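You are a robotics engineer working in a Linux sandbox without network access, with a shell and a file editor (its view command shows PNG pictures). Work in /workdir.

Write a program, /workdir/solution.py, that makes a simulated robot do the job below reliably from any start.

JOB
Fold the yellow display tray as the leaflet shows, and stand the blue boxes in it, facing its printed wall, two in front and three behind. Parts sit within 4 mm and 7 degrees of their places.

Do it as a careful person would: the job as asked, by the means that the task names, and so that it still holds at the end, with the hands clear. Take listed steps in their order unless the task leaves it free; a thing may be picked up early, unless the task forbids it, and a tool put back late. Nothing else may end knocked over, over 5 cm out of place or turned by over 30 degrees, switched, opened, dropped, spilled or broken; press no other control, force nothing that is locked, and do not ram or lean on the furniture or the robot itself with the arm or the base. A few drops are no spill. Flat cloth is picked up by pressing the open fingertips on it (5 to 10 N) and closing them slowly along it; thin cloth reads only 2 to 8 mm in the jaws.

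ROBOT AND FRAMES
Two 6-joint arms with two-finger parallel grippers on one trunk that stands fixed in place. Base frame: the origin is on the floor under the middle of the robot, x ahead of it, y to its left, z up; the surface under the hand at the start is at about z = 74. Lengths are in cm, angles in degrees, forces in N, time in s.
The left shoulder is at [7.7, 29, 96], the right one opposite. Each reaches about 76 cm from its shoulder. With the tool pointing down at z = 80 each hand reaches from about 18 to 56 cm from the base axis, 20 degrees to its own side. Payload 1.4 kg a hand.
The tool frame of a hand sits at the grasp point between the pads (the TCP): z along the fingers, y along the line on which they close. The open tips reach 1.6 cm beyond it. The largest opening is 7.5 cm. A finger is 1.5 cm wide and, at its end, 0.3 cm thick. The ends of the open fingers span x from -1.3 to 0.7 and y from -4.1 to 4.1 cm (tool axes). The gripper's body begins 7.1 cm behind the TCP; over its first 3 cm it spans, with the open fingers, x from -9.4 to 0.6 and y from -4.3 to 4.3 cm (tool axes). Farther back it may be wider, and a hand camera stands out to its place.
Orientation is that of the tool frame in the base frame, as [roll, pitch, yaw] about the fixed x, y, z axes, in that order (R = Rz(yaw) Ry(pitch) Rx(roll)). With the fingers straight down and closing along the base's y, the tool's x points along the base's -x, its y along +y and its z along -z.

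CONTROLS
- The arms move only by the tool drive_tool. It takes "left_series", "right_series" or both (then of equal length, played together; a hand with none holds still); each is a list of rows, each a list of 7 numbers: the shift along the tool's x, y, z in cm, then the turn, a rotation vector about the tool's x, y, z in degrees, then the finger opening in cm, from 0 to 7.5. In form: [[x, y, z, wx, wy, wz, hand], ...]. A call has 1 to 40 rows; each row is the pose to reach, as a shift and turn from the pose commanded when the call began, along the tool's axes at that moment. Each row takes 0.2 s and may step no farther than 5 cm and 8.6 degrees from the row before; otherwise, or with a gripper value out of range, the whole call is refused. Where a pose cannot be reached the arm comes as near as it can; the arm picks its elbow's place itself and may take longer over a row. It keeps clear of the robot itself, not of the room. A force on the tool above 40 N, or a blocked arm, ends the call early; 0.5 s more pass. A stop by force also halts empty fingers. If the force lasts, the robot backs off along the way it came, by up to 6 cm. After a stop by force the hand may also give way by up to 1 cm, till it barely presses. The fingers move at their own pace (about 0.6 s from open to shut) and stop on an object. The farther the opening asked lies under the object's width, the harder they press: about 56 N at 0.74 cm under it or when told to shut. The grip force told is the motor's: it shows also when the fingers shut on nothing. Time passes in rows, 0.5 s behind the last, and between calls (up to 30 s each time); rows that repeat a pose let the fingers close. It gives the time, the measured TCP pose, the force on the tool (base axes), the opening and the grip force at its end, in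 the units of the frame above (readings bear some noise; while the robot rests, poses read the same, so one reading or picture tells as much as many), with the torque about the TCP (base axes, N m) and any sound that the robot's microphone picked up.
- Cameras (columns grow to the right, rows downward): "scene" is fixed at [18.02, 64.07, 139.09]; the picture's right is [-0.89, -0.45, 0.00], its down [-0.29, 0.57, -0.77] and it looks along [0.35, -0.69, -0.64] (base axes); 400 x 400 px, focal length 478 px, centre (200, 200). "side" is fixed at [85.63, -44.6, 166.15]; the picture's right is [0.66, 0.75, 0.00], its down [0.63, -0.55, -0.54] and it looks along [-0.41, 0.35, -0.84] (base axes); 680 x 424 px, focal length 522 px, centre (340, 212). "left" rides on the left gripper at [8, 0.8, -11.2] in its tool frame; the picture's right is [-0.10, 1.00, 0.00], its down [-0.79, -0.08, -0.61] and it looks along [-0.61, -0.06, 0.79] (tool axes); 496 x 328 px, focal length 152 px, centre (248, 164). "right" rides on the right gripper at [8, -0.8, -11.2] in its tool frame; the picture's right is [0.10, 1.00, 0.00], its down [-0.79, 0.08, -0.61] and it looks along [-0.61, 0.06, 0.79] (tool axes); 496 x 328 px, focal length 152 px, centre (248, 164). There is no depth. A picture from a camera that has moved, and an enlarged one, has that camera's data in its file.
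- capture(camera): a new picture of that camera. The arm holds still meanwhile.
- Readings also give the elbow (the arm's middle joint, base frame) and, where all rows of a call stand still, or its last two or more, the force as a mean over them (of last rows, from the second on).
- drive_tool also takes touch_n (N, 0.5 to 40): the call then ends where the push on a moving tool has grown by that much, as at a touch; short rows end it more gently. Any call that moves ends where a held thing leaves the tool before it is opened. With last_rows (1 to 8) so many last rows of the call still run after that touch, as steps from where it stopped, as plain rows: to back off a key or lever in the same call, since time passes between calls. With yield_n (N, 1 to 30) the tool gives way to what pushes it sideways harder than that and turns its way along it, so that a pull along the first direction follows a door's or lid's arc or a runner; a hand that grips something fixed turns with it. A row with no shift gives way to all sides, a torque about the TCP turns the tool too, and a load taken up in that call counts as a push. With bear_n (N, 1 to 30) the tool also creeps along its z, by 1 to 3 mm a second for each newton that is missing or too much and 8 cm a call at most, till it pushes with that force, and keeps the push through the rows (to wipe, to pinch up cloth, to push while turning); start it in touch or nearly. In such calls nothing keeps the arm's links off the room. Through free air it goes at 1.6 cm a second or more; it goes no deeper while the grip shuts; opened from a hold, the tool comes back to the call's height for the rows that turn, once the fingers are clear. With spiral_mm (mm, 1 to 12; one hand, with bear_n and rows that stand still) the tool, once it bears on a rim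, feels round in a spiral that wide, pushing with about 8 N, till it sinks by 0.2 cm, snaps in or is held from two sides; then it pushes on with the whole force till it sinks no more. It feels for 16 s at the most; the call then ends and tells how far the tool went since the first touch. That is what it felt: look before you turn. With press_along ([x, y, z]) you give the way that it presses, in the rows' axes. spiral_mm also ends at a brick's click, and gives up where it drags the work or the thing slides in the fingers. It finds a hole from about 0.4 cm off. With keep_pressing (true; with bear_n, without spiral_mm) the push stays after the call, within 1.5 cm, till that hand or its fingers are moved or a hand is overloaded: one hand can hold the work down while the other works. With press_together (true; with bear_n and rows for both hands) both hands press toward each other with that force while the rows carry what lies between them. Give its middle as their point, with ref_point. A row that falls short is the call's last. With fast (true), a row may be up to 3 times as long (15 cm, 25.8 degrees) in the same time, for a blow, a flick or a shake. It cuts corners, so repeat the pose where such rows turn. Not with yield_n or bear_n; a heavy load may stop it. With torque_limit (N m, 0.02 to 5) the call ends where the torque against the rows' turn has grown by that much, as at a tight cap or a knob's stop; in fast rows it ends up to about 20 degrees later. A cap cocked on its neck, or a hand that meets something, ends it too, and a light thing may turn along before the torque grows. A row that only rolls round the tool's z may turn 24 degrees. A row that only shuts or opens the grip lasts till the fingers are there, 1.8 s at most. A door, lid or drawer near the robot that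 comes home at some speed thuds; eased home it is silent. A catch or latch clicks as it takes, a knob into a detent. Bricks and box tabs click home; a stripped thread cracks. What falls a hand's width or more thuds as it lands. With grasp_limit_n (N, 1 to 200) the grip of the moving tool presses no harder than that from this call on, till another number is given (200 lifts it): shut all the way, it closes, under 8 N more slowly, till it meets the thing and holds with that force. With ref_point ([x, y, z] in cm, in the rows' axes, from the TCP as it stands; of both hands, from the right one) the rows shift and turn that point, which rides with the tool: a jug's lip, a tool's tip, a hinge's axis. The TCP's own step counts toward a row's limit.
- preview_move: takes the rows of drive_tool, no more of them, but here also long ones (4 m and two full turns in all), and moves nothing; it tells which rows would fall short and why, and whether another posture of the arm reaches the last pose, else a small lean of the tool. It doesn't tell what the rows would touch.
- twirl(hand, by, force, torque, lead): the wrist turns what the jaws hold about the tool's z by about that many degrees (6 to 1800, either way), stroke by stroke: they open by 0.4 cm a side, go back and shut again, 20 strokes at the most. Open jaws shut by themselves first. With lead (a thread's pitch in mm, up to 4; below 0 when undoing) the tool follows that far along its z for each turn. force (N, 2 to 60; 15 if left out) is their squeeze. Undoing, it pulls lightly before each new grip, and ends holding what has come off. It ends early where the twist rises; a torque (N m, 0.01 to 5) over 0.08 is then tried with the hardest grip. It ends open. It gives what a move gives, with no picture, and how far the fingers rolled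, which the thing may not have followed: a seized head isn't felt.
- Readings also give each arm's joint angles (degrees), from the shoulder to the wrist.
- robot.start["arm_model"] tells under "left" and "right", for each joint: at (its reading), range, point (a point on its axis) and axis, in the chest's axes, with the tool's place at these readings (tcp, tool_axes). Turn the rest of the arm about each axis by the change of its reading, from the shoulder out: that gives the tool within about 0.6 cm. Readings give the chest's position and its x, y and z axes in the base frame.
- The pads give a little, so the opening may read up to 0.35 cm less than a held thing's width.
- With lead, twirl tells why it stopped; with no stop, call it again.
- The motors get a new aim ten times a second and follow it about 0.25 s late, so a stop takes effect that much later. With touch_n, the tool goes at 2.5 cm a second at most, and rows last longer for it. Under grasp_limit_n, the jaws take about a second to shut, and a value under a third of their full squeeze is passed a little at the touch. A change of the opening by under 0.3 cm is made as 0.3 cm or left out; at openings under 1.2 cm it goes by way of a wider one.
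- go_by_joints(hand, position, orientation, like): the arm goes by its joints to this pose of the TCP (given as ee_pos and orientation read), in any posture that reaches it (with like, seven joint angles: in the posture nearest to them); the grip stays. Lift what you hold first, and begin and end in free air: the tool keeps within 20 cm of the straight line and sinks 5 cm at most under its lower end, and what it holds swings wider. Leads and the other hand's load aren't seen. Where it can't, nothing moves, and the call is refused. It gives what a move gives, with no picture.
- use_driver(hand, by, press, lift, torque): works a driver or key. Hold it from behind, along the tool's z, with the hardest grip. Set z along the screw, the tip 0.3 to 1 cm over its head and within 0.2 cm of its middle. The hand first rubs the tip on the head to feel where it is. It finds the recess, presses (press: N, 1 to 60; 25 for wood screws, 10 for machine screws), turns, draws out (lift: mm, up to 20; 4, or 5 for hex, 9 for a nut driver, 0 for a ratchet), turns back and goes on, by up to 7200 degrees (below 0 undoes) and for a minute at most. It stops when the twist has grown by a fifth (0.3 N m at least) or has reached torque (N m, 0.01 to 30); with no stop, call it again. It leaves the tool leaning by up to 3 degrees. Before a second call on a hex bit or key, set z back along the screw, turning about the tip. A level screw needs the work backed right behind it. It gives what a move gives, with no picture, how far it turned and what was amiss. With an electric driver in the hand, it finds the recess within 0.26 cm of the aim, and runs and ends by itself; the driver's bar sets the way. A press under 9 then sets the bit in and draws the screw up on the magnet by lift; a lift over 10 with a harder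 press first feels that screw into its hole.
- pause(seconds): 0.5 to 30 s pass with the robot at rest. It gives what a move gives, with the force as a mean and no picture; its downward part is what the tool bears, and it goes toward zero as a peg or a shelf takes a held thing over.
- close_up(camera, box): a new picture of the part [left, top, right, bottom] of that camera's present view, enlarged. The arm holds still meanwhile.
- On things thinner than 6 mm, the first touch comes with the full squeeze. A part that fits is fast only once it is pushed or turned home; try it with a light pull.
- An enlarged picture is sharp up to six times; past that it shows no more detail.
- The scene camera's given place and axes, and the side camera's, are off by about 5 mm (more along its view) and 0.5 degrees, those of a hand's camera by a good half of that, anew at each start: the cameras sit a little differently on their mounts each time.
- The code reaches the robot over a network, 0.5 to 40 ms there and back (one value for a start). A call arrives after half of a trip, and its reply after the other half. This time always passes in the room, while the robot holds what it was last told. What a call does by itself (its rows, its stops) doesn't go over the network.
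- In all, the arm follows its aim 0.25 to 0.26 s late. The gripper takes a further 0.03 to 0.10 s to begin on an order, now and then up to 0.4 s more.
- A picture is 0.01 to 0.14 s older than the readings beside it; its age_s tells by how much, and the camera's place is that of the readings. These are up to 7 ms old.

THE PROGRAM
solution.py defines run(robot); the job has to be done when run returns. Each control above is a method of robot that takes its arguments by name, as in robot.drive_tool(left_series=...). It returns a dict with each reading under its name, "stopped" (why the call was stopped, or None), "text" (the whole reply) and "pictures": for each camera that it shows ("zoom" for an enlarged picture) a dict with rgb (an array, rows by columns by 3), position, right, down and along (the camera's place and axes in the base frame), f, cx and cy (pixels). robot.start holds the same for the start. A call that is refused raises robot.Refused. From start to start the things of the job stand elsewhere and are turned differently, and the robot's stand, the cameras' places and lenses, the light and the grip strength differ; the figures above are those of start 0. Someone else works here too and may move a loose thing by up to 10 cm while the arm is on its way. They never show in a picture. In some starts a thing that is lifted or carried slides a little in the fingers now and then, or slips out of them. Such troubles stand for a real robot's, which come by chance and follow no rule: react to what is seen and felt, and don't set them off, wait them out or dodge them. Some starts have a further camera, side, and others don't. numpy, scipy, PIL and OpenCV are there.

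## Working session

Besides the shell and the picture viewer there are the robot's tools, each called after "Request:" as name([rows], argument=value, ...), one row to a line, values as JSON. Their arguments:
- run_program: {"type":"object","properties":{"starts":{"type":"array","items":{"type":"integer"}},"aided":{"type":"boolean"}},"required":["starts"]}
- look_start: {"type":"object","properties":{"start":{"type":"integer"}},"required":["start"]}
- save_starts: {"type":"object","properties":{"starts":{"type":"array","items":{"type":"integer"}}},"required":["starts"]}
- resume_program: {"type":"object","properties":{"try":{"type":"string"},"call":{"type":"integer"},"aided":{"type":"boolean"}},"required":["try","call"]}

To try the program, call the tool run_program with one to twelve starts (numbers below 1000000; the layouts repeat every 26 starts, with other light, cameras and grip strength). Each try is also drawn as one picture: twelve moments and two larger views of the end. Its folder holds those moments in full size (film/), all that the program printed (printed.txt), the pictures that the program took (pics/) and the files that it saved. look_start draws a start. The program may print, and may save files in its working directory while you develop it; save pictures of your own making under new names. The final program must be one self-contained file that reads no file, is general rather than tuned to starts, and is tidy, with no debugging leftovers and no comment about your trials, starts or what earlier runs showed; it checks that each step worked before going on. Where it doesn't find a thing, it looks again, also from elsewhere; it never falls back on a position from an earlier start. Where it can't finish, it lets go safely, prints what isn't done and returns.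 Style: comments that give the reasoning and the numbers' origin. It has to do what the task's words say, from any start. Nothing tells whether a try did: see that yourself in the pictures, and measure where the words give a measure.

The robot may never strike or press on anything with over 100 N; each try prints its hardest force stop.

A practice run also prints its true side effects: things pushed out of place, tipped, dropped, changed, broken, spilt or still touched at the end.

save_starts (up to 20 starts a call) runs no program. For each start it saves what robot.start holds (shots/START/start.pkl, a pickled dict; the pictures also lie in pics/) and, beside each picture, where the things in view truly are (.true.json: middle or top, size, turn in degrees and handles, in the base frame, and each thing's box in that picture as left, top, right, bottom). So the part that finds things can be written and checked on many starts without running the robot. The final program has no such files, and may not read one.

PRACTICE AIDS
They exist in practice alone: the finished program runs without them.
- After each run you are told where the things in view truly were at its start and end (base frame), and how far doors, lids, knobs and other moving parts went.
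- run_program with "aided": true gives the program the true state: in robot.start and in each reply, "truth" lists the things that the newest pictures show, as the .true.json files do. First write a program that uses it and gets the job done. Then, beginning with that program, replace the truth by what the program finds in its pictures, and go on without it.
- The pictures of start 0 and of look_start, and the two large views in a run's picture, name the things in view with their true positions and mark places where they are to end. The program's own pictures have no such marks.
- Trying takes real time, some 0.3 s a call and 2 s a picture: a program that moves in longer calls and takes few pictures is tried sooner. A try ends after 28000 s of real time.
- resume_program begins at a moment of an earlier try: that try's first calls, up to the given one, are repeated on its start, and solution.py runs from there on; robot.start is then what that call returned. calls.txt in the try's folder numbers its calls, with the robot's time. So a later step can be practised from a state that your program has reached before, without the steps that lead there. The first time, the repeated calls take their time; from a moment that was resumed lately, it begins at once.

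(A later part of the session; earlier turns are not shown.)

```bash
cd /workdir && ls && cat mk.sh && wc -l prog/*.py && cat prog/p1.py
```

```text
bx.py
col.py
dev.py
ed.py
fitcal.py
hooks.py
lay.py
ls.py
mk.sh
mock.py
o.py
pics
plan.py
prog
rect.py
runs
shots
solution.py
src
start0
t.py
t1.py
t2.py
t3.py
t4.py
t5.py
t6.py
t7.py
#!/bin/bash
# mk.sh final | mk.sh dev ['python lines']
cd /workdir
python3 - "$@" <<'PY'
import sys
parts=[open(f'prog/p{i}.py').read().strip('\n') for i in range(1,6)]
s='\n\n\n'.join(parts)+'\n'
if sys.argv[1]=='dev': s+=open('hooks.py').read()+'\n'.join(sys.argv[2:])+'\n'
compile(s,'solution.py','exec'); open('solution.py','w').write(s)
PY
  378 prog/p1.py
  507 prog/p2.py
  376 prog/p3.py
  333 prog/p4.py
   98 prog/p5.py
 1692 total
"""Fold the yellow display tray as the leaflet shows and stand the five blue boxes in it.

The arms first calibrate themselves on the flat blank, whose outline is known. They set the
boxes aside, slide the blank to where both wrists can roll over it, and follow the leaflet:
long walls, ears, end walls, inner walls till the tabs click, three boxes behind, two in front.
Each step begins with a fresh look, is checked by sight, touch or sound, and is done again
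where it fell short.

Units are cm, degrees and N. In the tray's own frame X runs along its length to the robot's
right, Y away from the robot and Z up from the table; sx and sy (+1 or -1) name its sides.
"""
import itertools
import re
from collections import namedtuple

import cv2
import numpy as np
from scipy.optimize import least_squares
from scipy.spatial.distance import cdist
from scipy.spatial.transform import Rotation

X, Y, Z = np.eye(3)
SIDES = (1, -1)
TABLE_Z = 74.0
STAND = (15.7, 86.0)  # x and z of the front edge of the beam that bears the arms (preview_move)

# The blank, measured in rectified pictures.
CARD = 0.25                      # thickness
WALL_Y, WALL = 6.9, 5.37         # a long wall's crease, and its height
EAR_X = 11.0                     # an ear's crease
END_X = (11.3, 16.65, 17.35)     # the creases of an end: outer wall, its top, inner wall
END_TIP = 22.5                   # the inner wall's free edge

BOX = np.array([5.4, 3.6, 8.2])
# The leaflet's view from above, in its order: the row at the back, then the one in front.
PLACES = [(6.65, 3.05), (0, 3.05), (-6.65, 3.05), (3.33, -3.05), (-3.33, -3.05)]


class Trouble(Exception):
    """A step did not go as planned."""


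# ---------------------------------------------------------------- geometry

def rot(axis, angle):
    x, y, z = np.asarray(axis, float) / np.linalg.norm(axis)
    k, t = np.array([[0, -z, y], [z, 0, -x], [-y, x, 0]]), np.radians(angle)
    return np.eye(3) + np.sin(t) * k + (1 - np.cos(t)) * k @ k


def from_rotvec(vector):
    return Rotation.from_rotvec(vector, degrees=True).as_matrix()


def rotvec(R):
    return Rotation.from_matrix(R).as_rotvec(degrees=True)


def sin(angle):
    return np.sin(np.radians(angle))


def cos(angle):
    return np.cos(np.radians(angle))


def wrap(angle, period=360.0):
    return (angle + period / 2) % period - period / 2


def turn_between(axis, a, b):
    """The turn about a unit axis that takes a toward b."""
    return np.degrees(np.arctan2(np.linalg.det([axis, a, b]), a @ b - (a @ axis) * (b @ axis)))


def facing(heading, tilt=0.0, roll=0.0):
    """Tool axes with the fingers down and the jaws across the heading. The camera looks along
    the heading; tilt swings the tips that way, and roll swings them to its left."""
    return rot(Z, heading) @ rot(X, roll) @ rot(Y, -tilt) @ np.diag([-1.0, 1.0, -1.0])


# ---------------------------------------------------------------- the arms

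TIP = np.array([0.1, 0.0, 1.6])  # the point between the fingers' ends, from the TCP


class Pose(namedtuple("Pose", "p R gap load", defaults=(0.0, np.zeros(6)))):
    """Where the fingertips are to be, the opening, and the force and moment (N cm) that they
    are to exert there."""

    def raised(self, by):
        return self._replace(p=self.p + by * Z)

    def toward(self, other, t):
        return Pose(self.p + t * (other.p - self.p),
                    from_rotvec(t * rotvec(other.R @ self.R.T)) @ self.R,
                    other.gap, self.load + t * (other.load - self.load))


class Chain:
    """An arm's kinematics up to the fingertips, from robot.start["arm_model"]."""

    JOINTS = [0, 1, 3, 4, 5, 6]  # the model's third joint is fixed

    def __init__(self, model, chest):
        self.q0 = np.array(model["at"])[self.JOINTS]
        self.limits = np.array(model["range"])[self.JOINTS]
        self.points = np.array(model["point"])[self.JOINTS] + chest
        self.axes = np.array(model["axis"])[self.JOINTS]
        self.axes /= np.linalg.norm(self.axes, axis=1)[:, None]
        self.R = Rotation.from_matrix(np.array(model["tool_axes"]).T).as_matrix()
        self.tip = np.array(model["tcp"]) + chest + self.R @ TIP

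    def forward(self, q):
        """The tips' place, the tool's axes, and a point on and the direction of each joint."""
        R, t, points, axes = np.eye(3), np.zeros(3), [], []
        turns = from_rotvec(self.axes * (q - self.q0)[:, None])
        for point, axis, turn in zip(self.points, self.axes, turns):
            points.append(R @ point + t)
            axes.append(R @ axis)
            t = t + R @ (point - turn @ point)
            R = R @ turn
        return R @ self.tip + t, R @ self.R, np.array(points), np.array(axes)

    def estimate(self, p, R):
        """Joint angles in closed form: joints two to four are parallel, the last two cross."""
        a, c, n = self.axes, self.points, self.axes[1]
        D = R @ self.R.T
        wrist0 = c[5] + a[5] * (a[5] @ (c[4] - c[5]))
        wrist = p + D @ (wrist0 - self.tip) - c[0]
        d0 = turn_between(a[0], wrist0 - c[0], wrist)
        D, wrist = rot(a[0], -d0) @ D, c[0] + rot(a[0], -d0) @ wrist
        now = turn_between(a[4], n, a[5])
        d4 = np.sign(now) * np.degrees(np.arccos(np.clip(n @ D @ a[5], -1, 1))) - now
        pitch = turn_between(n, rot(a[4], d4) @ a[5], D @ a[5])
        d5 = turn_between(a[5], a[4], rot(a[4], -d4) @ rot(n, -pitch) @ D @ a[4])
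        upper, fore = c[2] - c[1], c[3] - c[2]
        span = wrist - rot(n, pitch) @ (wrist0 - c[3]) - c[1]
        bent = (span @ span - upper @ upper - fore @ fore) / (
            2 * np.linalg.norm(upper) * np.linalg.norm(fore))
        now = turn_between(n, upper, fore)
        d2 = np.sign(now) * np.degrees(np.arccos(np.clip(bent, -1, 1))) - now
        d1 = turn_between(n, upper + rot(n, d2) @ fore, span)
        d3 = pitch - d1 - d2
        return wrap(self.q0 + [d0, d1, d2 * np.sign(n @ a[2]), d3 * np.sign(n @ a[3]), d4, d5])

    def inverse(self, p, R):
        """Joint angles, and the degrees left to the nearest stop (below 0: out of reach)."""
        q = self.estimate(p, R)
        for _ in range(6):
            p1, R1, points, axes = self.forward(q)
            miss = np.r_[p - p1, 20 * np.radians(rotvec(R @ R1.T))]  # 20 cm: the hand's length
            if not 0.01 < np.linalg.norm(miss) < 2:
                break
            J = np.vstack([np.cross(axes, p1 - points).T, 20 * axes.T])
            q = q + np.degrees(np.linalg.solve(J.T @ J + np.eye(6), J.T @ miss))
        room = min((q - self.limits[:, 0]).min(), (self.limits[:, 1] - q).min())
        return q, room if np.linalg.norm(miss) < 0.1 else -1.0


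def hand_balls(pose):
    """Balls (x, y, z, radius) that cover the fingers, the gripper and its camera."""
    finger = [(0.1, 1.1, 0.5), (-0.2, 0, 0.7), (-0.5, -1.5, 1), (-0.6, -3.3, 1.2),
              (-2.2, -3.6, 1), (-0.9, -5.5, 1.5), (-3.5, -5.7, 1.5), (-6, -6.6, 1.2)]
    balls = [(x, s * (pose.gap + r) / 2, z, r) for s in SIDES for x, z, r in finger]
    balls += [(x, y, -8.6, 1.9) for x in (-7.9, -5.5, -3.2, -0.9) for y in (-2.9, 0, 2.9)]
    balls += [(-4.3, 0, z, 3.2) for z in (-12, -14.5, -17)] + [(-8.3, 0, -11.3, 2.2)]
    balls += [(x, 0, -12.3, 1) for x in (0, 2, 4, 6)] + [(8.3, 0, -11.7, 2)]
    balls = np.array(balls)
    return np.c_[(balls[:, :3] - TIP) @ pose.R.T + pose.p, balls[:, 3]]


def clearance(a, b):
    """The least distance between two sets of balls."""
    apart = np.linalg.norm(a[:, None, :3] - b[None, :, :3], axis=2)
    return (apart - a[:, None, 3] - b[None, :, 3]).min()


def off_stand(pose):
    balls = hand_balls(pose)
    return (np.linalg.norm(np.maximum(balls[:, ::2] - STAND, 0), axis=1) - balls[:, 3]).min()


class Arm:
    """One arm: what it reads, how that differs from the truth, and what it was last told."""

    # Measured on the arms, joint by joint: how far friction leaves the reading behind the
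    # command, and play the link behind the reading (degrees); the sag under the hand's weight
    # that the reading misses (degrees a cm of lever); and the stiffness (N cm a radian).
    FRICTION = np.array([0.2, 0.7, 0.6, 0.5, 0.35, 0.35])
    PLAY = np.array([0.165, 0.03, 0, 0.035, 0.083, 0])
    SAG = np.array([0, 0.022, 0, 0.056, 0.085, 0])
    STIFFNESS = np.array([8000.0, 8000, 8000, 1000, 1000, 1000])
    MIDDLE = np.array([45.0, 0.0, TABLE_Z])  # the stand's lean is reckoned about this point

    def __init__(self, name, start):
        self.name = name
        self.sx = 1 if name == "right" else -1
        self.chain = Chain(start["arm_model"][name], np.array(start["chest position"]))
        # Joint offsets (6), the stand's shift and lean (3 + 3), the camera's on its mount (3 + 3).
        self.errors = np.zeros(18)
        self.sense = np.zeros(6)  # the way that each joint last moved
        self.read(start)
        self.restart(self.reading._replace(gap=float(np.clip(self.width, 0, 7.5))))

    def read(self, reply):
        R = Rotation.from_euler("xyz", reply[self.name + "_orientation"], degrees=True).as_matrix()
        self.width = reply[self.name + "_grip_width"]
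        self.reading = Pose(np.array(reply[self.name + "_ee_pos"]) + R @ TIP, R, self.width)
        q = np.array(reply[self.name + "_joint angles"])[Chain.JOINTS]
        self.rounding = self.reading.p - self.chain.forward(q)[0]
        self.q = q - self.PLAY * self.sense

    def restart(self, sent):
        """Go on from where the arm is, after a call that ended at this commanded pose."""
        self.sent, self.aim, self.aim_q = sent, self.now._replace(gap=sent.gap), self.q

    def sag(self, q):
        p, R, points, axes = self.chain.forward(q)
        weight_at = p + R @ [-3.5, 0, -15]
        return self.SAG * (np.cross(Z, weight_at - points) * axes).sum(1)

    def pose_at(self, q, rounding=0.0):
        """Where the fingertips truly are at these joint readings."""
        q = q + self.errors[:6]
        p, R = self.chain.forward(q + self.sag(q))[:2]
        lean = from_rotvec(self.errors[9:12])
        return Pose(self.MIDDLE + lean @ (p - self.MIDDLE) + self.errors[6:9] + rounding, lean @ R)

    @property
    def now(self):
        return self.pose_at(self.q, self.rounding)._replace(gap=self.width)

    def solve(self, pose):
        """The joint readings for a true pose, and their room as Chain.inverse gives it."""
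        back = from_rotvec(self.errors[9:12]).T
        p = self.MIDDLE + back @ (pose.p - self.errors[6:9] - self.MIDDLE)
        q, room = self.chain.inverse(p, back @ pose.R)
        q = q - self.sag(q) - self.errors[:6]
        limits = self.chain.limits
        return q, min(room, (q - limits[:, 0]).min(), (limits[:, 1] - q).min())

    def reaches(self, *poses, room=4.0):
        return all(self.solve(pose)[1] >= room and off_stand(pose) > 2.0 for pose in poses)

    def command(self, q, pose):
        """What to tell the soft joints so that they get to q and exert the pose's load."""
        self.sense = np.clip(self.sense + (q - self.aim_q) / 0.1, -1, 1)
        self.aim, self.aim_q = pose, q
        p, _, points, axes = self.chain.forward(q + self.errors[:6])
        torques = np.cross(axes, p - points) @ pose.load[:3] + axes @ pose.load[3:]
        lead = (self.FRICTION + self.PLAY) * self.sense + np.degrees(torques / self.STIFFNESS)
        return Pose(*self.chain.forward(q + lead)[:2], pose.gap)

    def balls(self, q, gap):
        """Balls that cover the hand, the wrist, the forearm and the upper arm."""
        _, _, c, axes = self.chain.forward(q + self.errors[:6])
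        c = c + self.errors[6:9]
        links = [[*(c[4] + 1.5 * np.sign(axes[4] @ (c[4] - c[3])) * axes[4]), 3.7],
                 [*(c[3] + c[4]) / 2, 3.5]]
        links += [[*(c[3] + t * (c[2] - c[3])), 4.2] for t in np.linspace(0, 1, 8)]
        links += [[*(c[1] + t * (c[2] - c[1])), 4.8] for t in np.linspace(0, 1, 7)]
        return np.vstack([hand_balls(self.pose_at(q)._replace(gap=gap)), links])


class Body:
    """Both arms, moved in true coordinates."""

    def __init__(self, robot):
        self.robot = robot
        self.arms = {1: Arm("right", robot.start), -1: Arm("left", robot.start)}
        self.heard = ""

    def take(self, reply):
        for arm in self.arms.values():
            if arm.name + "_ee_pos" in reply:
                arm.read(reply)
        self.heard += str(reply.get("heard") or "")
        return reply

    def move(self, paths, step=1.0, turn=5.0, grip=None):
        """Lead each arm of paths through its poses, by at most step cm, turn degrees and
        2 N a row. Nothing moves unless all of it is in reach and the arms stay apart."""
        arms = list(paths)
        rows = [[arm.aim for arm in arms]]
        for goals in zip(*paths.values()):
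            pairs = list(zip(rows[-1], goals))
            count = max(max(np.linalg.norm(b.p - a.p) / step,
                            np.linalg.norm(rotvec(b.R @ a.R.T)) / turn,
                            np.linalg.norm((b.load - a.load) / [2, 2, 2, 30, 30, 30]))
                        for a, b in pairs)
            count = max(1, int(np.ceil(count - 1e-6)))
            rows += [[a.toward(b, k / count) for a, b in pairs] for k in range(1, count + 1)]
        still = [arm.balls(arm.q, arm.width) for arm in self.arms.values() if arm not in arms]
        plan = []
        for row in rows[1:]:
            solved = [arm.solve(pose) for arm, pose in zip(arms, row)]
            if min(room for _, room in solved) < 0:
                raise Trouble("a pose is out of reach")
            plan.append([(arm, q, pose) for arm, (q, _), pose in zip(arms, solved, row)])
            if clearance(*[arm.balls(q, pose.gap) for arm, q, pose in plan[-1]], *still) < 0.3:
                raise Trouble("the arms would meet")
        self.send(arms, [[arm.command(q, pose) for arm, q, pose in row] for row in plan], grip)

    def send(self, arms, rows, grip):
        """Play commanded poses, cut to drive_tool's limits of 5 cm, 8.6 degrees and 40 rows."""
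        while rows:
            fine = [[arm.sent for arm in arms]]
            for row in rows:
                pairs = list(zip(fine[-1], row))
                count = 1 + int(max(max(np.linalg.norm(b.p - a.p) / 4.6,
                                        np.linalg.norm(rotvec(b.R @ a.R.T)) / 8.4)
                                    for a, b in pairs))
                fine += [[a.toward(b, k / count) for a, b in pairs] for k in range(1, count + 1)]
            rows = fine[1:]
            # A call's turn stays below half a circle, where a rotation vector would flip.
            batch = list(itertools.takewhile(
                lambda row: all(np.linalg.norm(rotvec(arm.sent.R.T @ pose.R)) < 150
                                for arm, pose in zip(arms, row)), rows[:40]))
            call = {} if grip is None else {"grasp_limit_n": grip}
            for arm, poses in zip(arms, zip(*batch)):
                p0, R0 = arm.sent[:2]
                call[arm.name + "_series"] = [
                    [float(v) for v in (*(R0.T @ (p - R @ TIP - p0) + TIP), *rotvec(R0.T @ R), gap)]
                    for p, R, gap, _ in poses]
                arm.sent = poses[-1]
            reply = self.take(self.robot.drive_tool(**call))
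            why, short = reply.get("stopped"), re.search(r"out of reach.*?row (\d+)", reply["text"])
            if not (why or short):
                rows = rows[len(batch):]
                continue
            if not why:
                for arm, pose in zip(arms, batch[int(short[1]) - 1]):
                    arm.restart(pose)
                raise Trouble("the robot fell short of a pose")
            # A stop makes both hands' measured poses their commanded ones.
            idle = [arm for arm in self.arms.values() if arm not in arms]
            held = [arm.sent for arm in idle]
            arms = arms + idle
            for arm in arms:
                arm.sent = arm.reading._replace(gap=arm.sent.gap)
            if "left the tool" not in why:
                for arm in arms:
                    arm.restart(arm.sent)
                raise Trouble(why)
            # Card that slides in the jaws ends a call too. Go on from that row, and give the
            # other hand its push back.
            rows = [row + held for row in rows[int(re.search(r"row (\d+)", why)[1]) - 1:]]

    def travel(self, goals, step=4.0):
        """Go through free air by the joints, so that no wrist winds past its stop, and never
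        below the straight way's height. The last rows let the arm come to rest."""
        ends = {arm: arm.solve(goal) for arm, goal in goals.items()}
        if min(room for _, room in ends.values()) < 0:
            raise Trouble("a pose is out of reach")
        count = 1 + int(max(max(np.abs(q - arm.aim_q).max() / 7,
                                np.linalg.norm(goals[arm].p - arm.aim.p) / (0.85 * step))
                            for arm, (q, _) in ends.items()))
        paths = {arm: [] for arm in goals}
        for arm, goal in goals.items():
            for t in np.arange(1, count) / count:
                pose = arm.pose_at(arm.aim_q + t * (ends[arm][0] - arm.aim_q))._replace(gap=goal.gap)
                level = pose.raised(max(0, arm.aim.toward(goal, t).p[2] - pose.p[2]))
                paths[arm].append(level if arm.reaches(level, room=0) else pose)
            paths[arm] += [goal] * 3
        self.move(paths, step, 8.0)

    def look(self, arm):
        picture = self.take(self.robot.capture(camera=arm.name))["pictures"][arm.name]
        return View(picture, self, arm)

    def look_from_room(self):
        """The fixed cameras are a centimetre or so off: good for finding, not for measuring."""
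        names = [name for name in ("scene", "side") if name in self.robot.start["pictures"]]
        return [View(self.take(self.robot.capture(camera=name))["pictures"][name], self)
                for name in names]
```

```bash
cd /workdir && sed -n 1,420p prog/p2.py
```

```text
# ---------------------------------------------------------------- seeing

HIDDEN, PLAIN, GREEN, YELLOW, BLUE = range(5)  # what a pixel shows; the table is green
# What lies within and beyond a thing's edge. Bar codes and glare make parts of a box plain.
EDGES = {YELLOW: [([YELLOW], [GREEN, PLAIN])],
         BLUE: [([BLUE], [PLAIN]), ([BLUE, PLAIN], [GREEN, YELLOW])]}

CELL = 0.5  # the table is mapped in cells this wide, as far as the arms reach
MAP = np.stack(np.meshgrid(np.arange(14, 82, CELL), np.arange(-62, 56, CELL), [TABLE_Z],
                           indexing="ij"), -1)[:, :, 0]


def cells(points):
    """The (column, row) of points in the table's map."""
    return (np.asarray(points)[..., 1::-1] - MAP[0, 0, 1::-1]) / CELL


def fill(shape, outlines):
    """A mask of the convex hulls of several sets of (column, row) points."""
    mask = np.zeros(shape[:2], np.uint8)
    for outline in outlines:
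        hull = cv2.convexHull(np.round(np.clip(outline, -4000, 4000) * 16).astype(np.int32))
        cv2.fillConvexPoly(mask, hull, 1, shift=4)
    return mask


class View:
    """A picture with its camera's true place, and each pixel sorted by its colour."""

    def __init__(self, picture, body, arm=None):
        self.rgb = picture["rgb"].astype(np.float32)
        self.f, self.centre = picture["f"], np.array([picture["cx"], picture["cy"]]) - 0.5
        self.origin = np.array(picture["position"], float)
        axes = np.stack([picture["right"], picture["down"], picture["along"]], 1)
        self.axes = Rotation.from_matrix(axes).as_matrix()
        self.arm = arm
        if arm:
            self.q, self.rounding = arm.q, arm.rounding
            self.mount = (arm.reading.R.T @ (self.origin - arm.reading.p),
                          arm.reading.R.T @ self.axes)
            self.place_camera()
        self.kind = self.sort_pixels(np.vstack([a.balls(a.q, a.width) for a in body.arms.values()]))

    def place_camera(self):
        self.hand, errors = self.arm.pose_at(self.q, self.rounding), self.arm.errors
        self.origin = self.hand.p + self.hand.R @ (self.mount[0] + errors[12:15])
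        self.axes = self.hand.R @ from_rotvec(errors[15:18]) @ self.mount[1]

    def sort_pixels(self, robot_balls):
        """Colours are told by log(red / green) and log(blue / green), which shade leaves alone.
        In white light the table has (-0.2, -0.11); that gives each camera's colour cast."""
        height, width = self.rgb.shape[:2]
        grid = np.stack(np.meshgrid(np.arange(1.5, width, 4), np.arange(1.5, height, 4)), -1)
        rays = np.dstack([(grid - self.centre) / self.f, np.ones(grid.shape[:2])]) @ self.axes.T
        rays /= np.linalg.norm(rays, axis=2, keepdims=True)
        to_ball = robot_balls[:, :3] - self.origin
        tangent = (to_ball ** 2).sum(1) - (robot_balls[:, 3] + 0.15) ** 2
        apart = tangent > 16  # all but the balls round this very camera
        robot = (rays @ to_ball[apart].T > np.sqrt(tangent[apart])).any(2)
        ground = self.origin + rays * (TABLE_Z - self.origin[2]) / np.minimum(rays[..., 2:], -1e-6)
        on_table = (np.abs(ground[..., :2] - [42, -8]) < [24, 36]).all(2) & ~robot
        robot, on_table = (cv2.resize(m.astype(np.float32), (width, height)) > 0.2
                           for m in (robot, on_table))

        smooth = cv2.GaussianBlur(self.rgb, (0, 0), 0.8) + 6
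        red, blue = (np.log(smooth[..., i] / smooth[..., 1]) for i in (0, 2))
        table = on_table & (red < -0.08) & (np.abs(blue + 0.12) < 0.15)
        if table.sum() > 2000:
            red -= np.median(red[table]) + 0.2
            blue -= np.median(blue[table]) + 0.11
        kind = np.full((height, width), PLAIN, np.uint8)
        kind[(red + blue < -0.17) & (red < -0.06) & (np.abs(blue + 0.15) < 0.17)] = GREEN
        kind[(blue < -0.45) & (red > -0.05)] = YELLOW
        kind[(blue > 0.15) & (blue - red > 0.47)] = BLUE
        kind[robot | (smooth.max(2) < 30)] = HIDDEN
        return kind

    def depth(self, points):
        return (points - self.origin) @ self.axes[:, 2]

    def pixels(self, points):
        seen = (points - self.origin) @ self.axes
        return self.centre + self.f * seen[..., :2] / np.maximum(seen[..., 2:], 0.01)

    def kind_at(self, pixels, kind=None):
        kind = self.kind if kind is None else kind
        u, v = np.moveaxis(np.round(pixels).astype(int), -1, 0)
        inside = (u >= 0) & (v >= 0) & (u < kind.shape[1]) & (v < kind.shape[0])
        return np.where(inside, kind[v * inside, u * inside], HIDDEN)

    def shadow(self, points):
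        """Where the lines of sight through the points meet the table."""
        sight = points - self.origin
        return self.origin + sight * (TABLE_Z - self.origin[2]) / np.minimum(sight[..., 2:], -0.5)

    def silhouette(self, parts):
        return fill(self.kind.shape, [self.pixels(p) for p in parts if self.depth(p).min() > 1])

    def outline(self, parts, colour):
        """Points every 4 pixels along the outline of some convex parts: each as a mix of two
        corners (first, second, share), with its pixel and its outward normal."""
        found, first, faces = [np.zeros((0, 7))], 0, []
        for part in parts:
            corner, shown = self.pixels(part), np.arange(len(part))
            if colour == YELLOW:  # card has grey cut edges: only the face turned this way counts
                shown = shown[int((part[1] - part[0]) @ (self.origin - part[0]) > 0)::2]
            faces.append(part[shown])
            hull = shown[cv2.convexHull(corner[shown].astype(np.float32), returnPoints=False)[:, 0]]
            for a, b in zip(hull, np.roll(hull, -1)) if self.depth(part).min() > 1 else ():
                run = corner[b] - corner[a]
                length = np.linalg.norm(run) + 1e-9
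                normal = np.array([run[1], -run[0]]) / length
                normal *= np.sign(normal @ (corner[a] - corner[shown].mean(0)))
                share = np.arange(2.5, length - 2, max(4, length / 200))[:, None] / length
                one = np.ones_like(share)
                found.append(np.hstack([one * [first + a, first + b], share,
                                        corner[a] + share * run, one * normal]))
            first += len(part)
        found = np.vstack(found)
        for side in (-3, 3):
            found = found[self.kind_at(found[:, 3:5] + side * found[:, 5:]) != HIDDEN]
        u, v = np.round(found[:, 3:5] + 3 * found[:, 5:]).astype(int).T
        found = found[self.silhouette(faces)[v, u] == 0]
        return (found[:, 0].astype(int), found[:, 1].astype(int), found[:, 2:3],
                found[:, 3:5], found[:, 5:])

    def edge_offsets(self, pixels, normals, colour, reach):
        """How far along each normal the colour ends, within reach pixels (else nan)."""
        steps = np.arange(-np.ceil(reach.max()) - 4, np.ceil(reach.max()) + 5)
        line = (pixels[:, None] + steps[:, None] * normals[:, None]).astype(np.float32)
        kind = self.kind_at(line)
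        rgb = cv2.remap(self.rgb, line[..., 0], line[..., 1], cv2.INTER_LINEAR)
        ends = False
        for within, beyond in EDGES[colour]:
            inside, outside = np.isin(kind, within), np.isin(kind, beyond)
            ends |= (inside[:, 2:-6] & inside[:, 3:-5] & ~inside[:, 4:-4] & outside[:, 6:-2]
                     & outside[:, 7:-1] & (np.abs(steps[4:-4]) <= reach[:, None]))
        nearest = np.where(ends, np.abs(steps[4:-4]), np.inf).argmin(1)
        rgb = rgb[np.arange(len(rgb))[:, None], nearest[:, None] + np.arange(9)]
        # Sum up the thing's share of the pixels across the edge. It is measured square to the
        # background's colour, so that shadows and cut edges count for nothing.
        own, behind = rgb[:, :2].mean(1), rgb[:, 7:].mean(1) + 1e-3
        probe = own - behind * ((own * behind).sum(1) / (behind * behind).sum(1))[:, None]
        share = (rgb[:, 2:7] * probe[:, None]).sum((1, 2)) / ((own * probe).sum(1) + 1e-3)
        return np.where(ends.any(1), steps[nearest + 2] - 0.5 + np.clip(share, 0, 5), np.nan)


Fit = namedtuple("Fit", "x covariance matched share")


def fit(shape, guess, spread, views, colour, reach=1.5, above=None):
    """Move shape(x), a list of convex parts, onto the edges of a colour in the views.

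    x starts at guess and is held there as firmly as spread says. Edges are sought within reach
    cm at first, then ever closer, and only those higher than above. The result tells how many
    outline points met an edge, and which share of the visible ones that is."""
    x = np.array(guess, float)
    prior = 1 / np.asarray(spread, float) ** 2
    for radius in reach * np.array([1, 1, 0.7, 0.45, 0.25, 0, 0]):
        parts = shape(x)
        corners = np.vstack(parts)
        slopes = np.stack([np.vstack(shape(x + d)) - corners for d in 0.01 * np.eye(len(x))], -1)
        rows, tried = [np.zeros((0, len(x) + 2))], 0
        for view in views:
            a, b, t, pixels, normals = view.outline(parts)
            points = (1 - t) * corners[a] + t * corners[b]
            use = points[:, 2] > (-np.inf if above is None else TABLE_Z + above)
            if not use.any():
                continue
            depth = view.depth(points)
            span = np.maximum(radius * view.f / depth, 2.5)
            miss = view.edge_offsets(pixels, normals, colour, span)
            pull = np.c_[view.f * normals, -(normals * (pixels - view.centre)).sum(1)]
            moves = 100 * ((1 - t[..., None]) * slopes[a] + t[..., None] * slopes[b])
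            J = np.einsum("ni,nik->nk", pull @ view.axes.T / depth[:, None], moves)
            rows.append(np.c_[J, miss, span][use & ~np.isnan(miss)])
            by_box = np.isnan(miss) & (view.kind_at(pixels + 3 * normals) == BLUE)
            tried += (use & ~by_box).sum()  # where a box is in the way, no edge can be asked for
        rows = np.vstack(rows)
        J, miss, span = rows[:, :-2], rows[:, -2], rows[:, -1]
        step = np.zeros(len(x))
        for tolerance in (1, 0.5, 0.3, 0.3):  # stray edges lose their weight
            weight = 1 / (1 + ((miss - J @ step) / (tolerance * span)) ** 2) * 2.5 / span
            information = J.T @ (weight[:, None] * J) + np.diag(prior)
            step = np.linalg.solve(information, J.T @ (weight * miss) + prior * (guess - x))
        x = x + step
    matched = int((np.abs(miss - J @ step) < 1.5).sum())
    return Fit(x, np.linalg.inv(information), matched, matched / max(tried, 1))


# ---------------------------------------------------------------- the tray

def plate(outline):
    return np.array([(x, y, z) for x, y in outline for z in (0, CARD)], float)


def strip(x0, y0, x1, y1):
    return plate([(x0, -y0), (x0, y0), (x1, y1), (x1, -y1)])


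def bend(points, axis, crease, angle):
    """Fold points up about a crease that lies across the given axis."""
    out, up = points[:, axis] - crease, points[:, 2] - CARD / 2
    points = points.copy()
    points[:, axis] = crease + out * cos(angle) - up * sin(angle)
    points[:, 2] = CARD / 2 + out * sin(angle) + up * cos(angle)
    return points


class Tray:
    """Where the tray lies and how far each crease is folded: x, y, yaw and twelve angles."""

    WALLS = {-1: 3, 1: 4}                                       # places in that state, by sy,
    EARS = {(1, -1): 5, (1, 1): 6, (-1, -1): 7, (-1, 1): 8}     # by (sx, sy)
    ENDS = {1: [9, 10, 11], -1: [12, 13, 14]}                   # and by sx

    BASE = strip(-END_X[0], WALL_Y, END_X[0], WALL_Y)
    LONG_WALL = plate([(x, y) for x in (-EAR_X, EAR_X) for y in (WALL_Y, WALL_Y + WALL)])
    EAR = plate([(EAR_X, 7.25), (17.1, 7.25), (17.55, 7.75), (17.55, 10.45), (15, 11.8),
                 (EAR_X, 12.05)])
    END = [strip(END_X[0], 7.1, END_X[1], 7.1), strip(END_X[1], 6.7, END_X[2], 6.7),
           strip(END_X[2], 6.65, END_TIP, 6.25)]

    WORTH = np.array([0, -1, -1, 1, 0], np.float32)  # of covering a pixel, by its kind

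    def __init__(self, state):
        self.state = np.r_[state, np.zeros(15 - len(state))]
        self.locked = np.zeros(15, bool)

    @property
    def yaw(self):
        return self.state[2]

    @property
    def R(self):
        return rot(Z, self.yaw)

    def point(self, local):
        return np.asarray(local, float) @ self.R.T + [*self.state[:2], TABLE_Z]

    def local(self, point):
        return (point - [*self.state[:2], TABLE_Z]) @ self.R

    def pose(self, sx, local):
        """A pose given for the right hand in the tray's frame, for the hand on side sx."""
        turn = self.R * [sx, 1, 1]
        return Pose(self.point(local.p * [sx, 1, 1]), turn @ local.R * [1, sx, 1], local.gap,
                    np.r_[turn @ local.load[:3], sx * turn @ local.load[3:]])

    def end_parts(self, sx):
        """The outer wall, its top and the inner wall, in the tray's frame as if at its right."""
        parts = list(self.END)
        for i in (2, 1, 0):
            parts[i:] = [bend(p, 0, END_X[i], self.state[self.ENDS[sx][i]]) for p in parts[i:]]
        return parts

    def parts(self):
        parts = [self.BASE]
        for sy in SIDES:
            panels = [self.LONG_WALL] + [
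                bend(self.EAR, 0, EAR_X, self.state[self.EARS[sx, sy]]) * [sx, 1, 1] for sx in SIDES]
            parts += [bend(p, 1, WALL_Y, self.state[self.WALLS[sy]]) * [1, sy, 1] for p in panels]
        parts += [p * [sx, 1, 1] for sx in SIDES for p in self.end_parts(sx)]
        R, middle = self.R, [*self.state[:2], TABLE_Z]
        return [p @ R.T + middle for p in parts]

    def search(self, views, turns):
        """Slide and turn the tray as it is folded to where it covers most yellow and least else."""
        half = 70  # cells from the tray's middle to beyond its farthest shadow
        maps = [np.pad(self.WORTH[view.kind_at(view.pixels(MAP))], half) for view in views]
        best = (-np.inf,)
        for yaw in self.yaw + turns:
            parts = Tray(np.r_[self.state[:2], yaw, self.state[3:]]).parts()
            score = 0
            for view, seen in zip(views, maps):
                stamp = fill((2 * half + 1,) * 2,
                             [cells(view.shadow(p)) - cells(self.state[:2]) + half for p in parts])
                score = score + cv2.matchTemplate(seen, stamp.astype(np.float32), cv2.TM_CCORR)
            at = np.unravel_index(score.argmax(), score.shape)
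            best = max(best, (score[at], *MAP[at][:2], yaw))
        self.state[:3] = best[1:]

    def follow(self, views, options=()):
        """Update the state from views; returns whether they show the tray well. options lists
        the creases that were just worked, each as (places in the state, likely angles)."""
        def cover(state):
            parts = Tray(state).parts()
            return sum(self.WORTH[view.kind[view.silhouette(parts) > 0]].sum() for view in views)

        elsewhere = Tray(self.state)
        elsewhere.search(views, np.arange(-44, 45, 4))
        elsewhere.search(views, np.arange(-4, 5, 2))  # its shadow changes with its place
        spread = np.r_[2, 2, 6, np.where(self.locked, 0.1, 1.0)[3:]]
        fits = []
        for state in (self.state.copy(), elsewhere.state):
            for places, choices in options:
                trials = np.tile(state, (len(choices), 1))
                trials[:, places] = choices
                # The first choice is the expected one; another must win by 60 pixels.
                state = trials[np.argmax([cover(t) - 60 * (i > 0) for i, t in enumerate(trials)])]
                spread[places] = 8
            fits.append(fit(lambda x: Tray(x).parts(), state, spread, views, YELLOW))
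        found = fits[1] if fits[1].matched > 1.1 * fits[0].matched else fits[0]
        if found.matched < 40 or found.share < 0.55:
            return False
        self.state = found.x
        return True


def blank_in_camera(view, tray):
    """The flat blank's place and axes in a view's camera frame, and a weight for their errors;
    None if the view does not show it well."""
    tray = Tray(tray.state[:3])
    tray.search([view], np.arange(-15, 16, 3))
    middle, flat = tray.point((0, 0, 0)), tray.parts()
    found = fit(lambda x: [(p - middle) @ from_rotvec(x[3:]).T + middle + x[:3] for p in flat],
                np.zeros(6), [3, 3, 3, 6, 6, 6], [view], YELLOW, reach=3.5)
    if found.matched < 50 or found.share < 0.6:
        return None
    # Beyond the picture's own noise, the arm's model is good to about 0.5 mm and 0.1 degrees.
    covariance = found.covariance + np.diag([0.05] * 3 + [0.1] * 3) ** 2
    return (view.axes.T @ (middle + found.x[:3] - view.origin),
            view.axes.T @ from_rotvec(found.x[3:]) @ tray.R,
            np.linalg.inv(np.linalg.cholesky(covariance)))


def tip_pixel(views):
    """Where one hand's camera shows the shut fingers' end: the top of the wedge that stays dark
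    while the background changes."""
    u, v = np.round(views[0].pixels(views[0].hand.p)).astype(int) - [14, 18]
    patch = np.percentile([view.rgb[v:v + 28, u:u + 29, 0] for view in views], 80, axis=0)
    bright, dark = np.median(patch), patch[-4:].min()
    finger = np.clip(2 * (bright - patch) / (bright - dark) - 0.5, 0, 1)
    widths = np.minimum.accumulate(finger.sum(1)[::-1])[::-1]
    row = np.interp(2.5, widths, np.arange(28))  # half of the 5 pixels that the end is wide
    columns = finger[int(row):int(row) + 5].sum(0) + 1e-6
    return np.array([u + columns @ np.arange(29) / columns.sum(), v + row])


def calibrate(body, views, tray):
    """Find the errors of both arms that make all views agree on one blank lying on the table,
    and put the fingertips where their cameras see them. Returns whether the views agree."""
    arms = list(body.arms.values())
    sights = [(view, blank_in_camera(view, tray)) for view in views]
    sights = [(view, *sight) for view, sight in sights if sight]
    if min(sum(sight[0].arm is arm for sight in sights) for arm in arms) < 6:
        return False
    own_views = [[sight[0] for sight in sights if sight[0].arm is arm] for arm in arms]
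    tips = [(own[0], tip_pixel(own)) for own in own_views]
    # The errors' likely sizes, from the robot's description.
    likely = np.tile([4] * 6 + [1.5] * 3 + [1, 1, 0.3] + [0.3] * 3 + [0.3] * 3, 2)

    def misses(x):
        for arm, errors in zip(arms, x[3:].reshape(2, -1)):
            arm.errors = errors.copy()
        out, blank = [], Tray(x[:3])
        for view, p, R, weight in sights:
            view.place_camera()
            out.append(weight @ np.r_[view.origin + view.axes @ p - blank.point((0, 0, 0)),
                                      rotvec(view.axes @ R @ blank.R.T)])
        for view, pixel in tips:  # the edge that shows lies 0.4 cm toward the camera
            out.append((view.pixels(view.hand.p + 0.4 * view.hand.R[:, 0]) - pixel) / 0.5)
        return np.concatenate(out + [x[3:] / likely])

    start = np.concatenate([tray.state[:3]] + [arm.errors for arm in arms])
    x = least_squares(misses, least_squares(misses, start).x, loss="soft_l1", f_scale=2).x
    left = np.abs(misses(x)[:6 * len(sights)]).reshape(-1, 6).max(1)
    for view in views:
        view.place_camera()
    tray.state[:3] = x[:3]
    return (left > 5).sum() <= 1


# ---------------------------------------------------------------- the boxes

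class Box:
    """A box's middle and axes: x along its printed faces, z toward its top."""

    CORNERS = np.array(list(itertools.product(SIDES, repeat=3)))
    INSIDE = np.array(list(itertools.product((-0.8, -0.3, 0.3, 0.8), repeat=3))) * BOX / 2
    NAME, NAME_Y = 4.0, -0.11  # the length of the name on its top, and where its ink is centred
    POSTURES = (np.eye(3), rot(X, 90), rot(Y, 90))  # standing, on a face, on a narrow side

    def __init__(self, middle, R):
        self.middle, self.R = np.array(middle, float), R
        self.share = 0.0    # of its outline that met an edge when it was measured
        self.looks = 0      # how often a hand has looked at it from near by
        self.read = 0.0     # how many clear looks at its name agree on which way round it is

    @classmethod
    def resting(cls, spot, yaw, posture=POSTURES[0], floor=0.0):
        return cls([*spot[:2], TABLE_Z + floor + np.abs(posture[2]) @ BOX / 2],
                   rot(Z, yaw) @ posture)

    @property
    def yaw(self):
        return turn_between(Z, X, self.R[:, 0])

    @property
    def standing(self):
        return self.R[2, 2] > cos(12)

    def corners(self, margin=0.0):
        return self.middle + (self.CORNERS * (BOX / 2 + margin)) @ self.R.T

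    def moved(self, x):
        box = Box(self.middle + x[:3], from_rotvec(x[3:]) @ self.R)
        box.read = self.read
        return box

    def distance(self, points):
        outside = np.abs((points - self.middle) @ self.R) - BOX / 2
        return np.linalg.norm(np.maximum(outside, 0), axis=-1)

    def blue_share(self, view):
        """How much of the box's volume shows blue in a view, and how much shows at all."""
        kinds = view.kind_at(view.pixels(self.middle + self.INSIDE @ self.R.T))
        return (kinds == BLUE).mean(), (kinds != HIDDEN).mean()

    def best_views(self, views):
```

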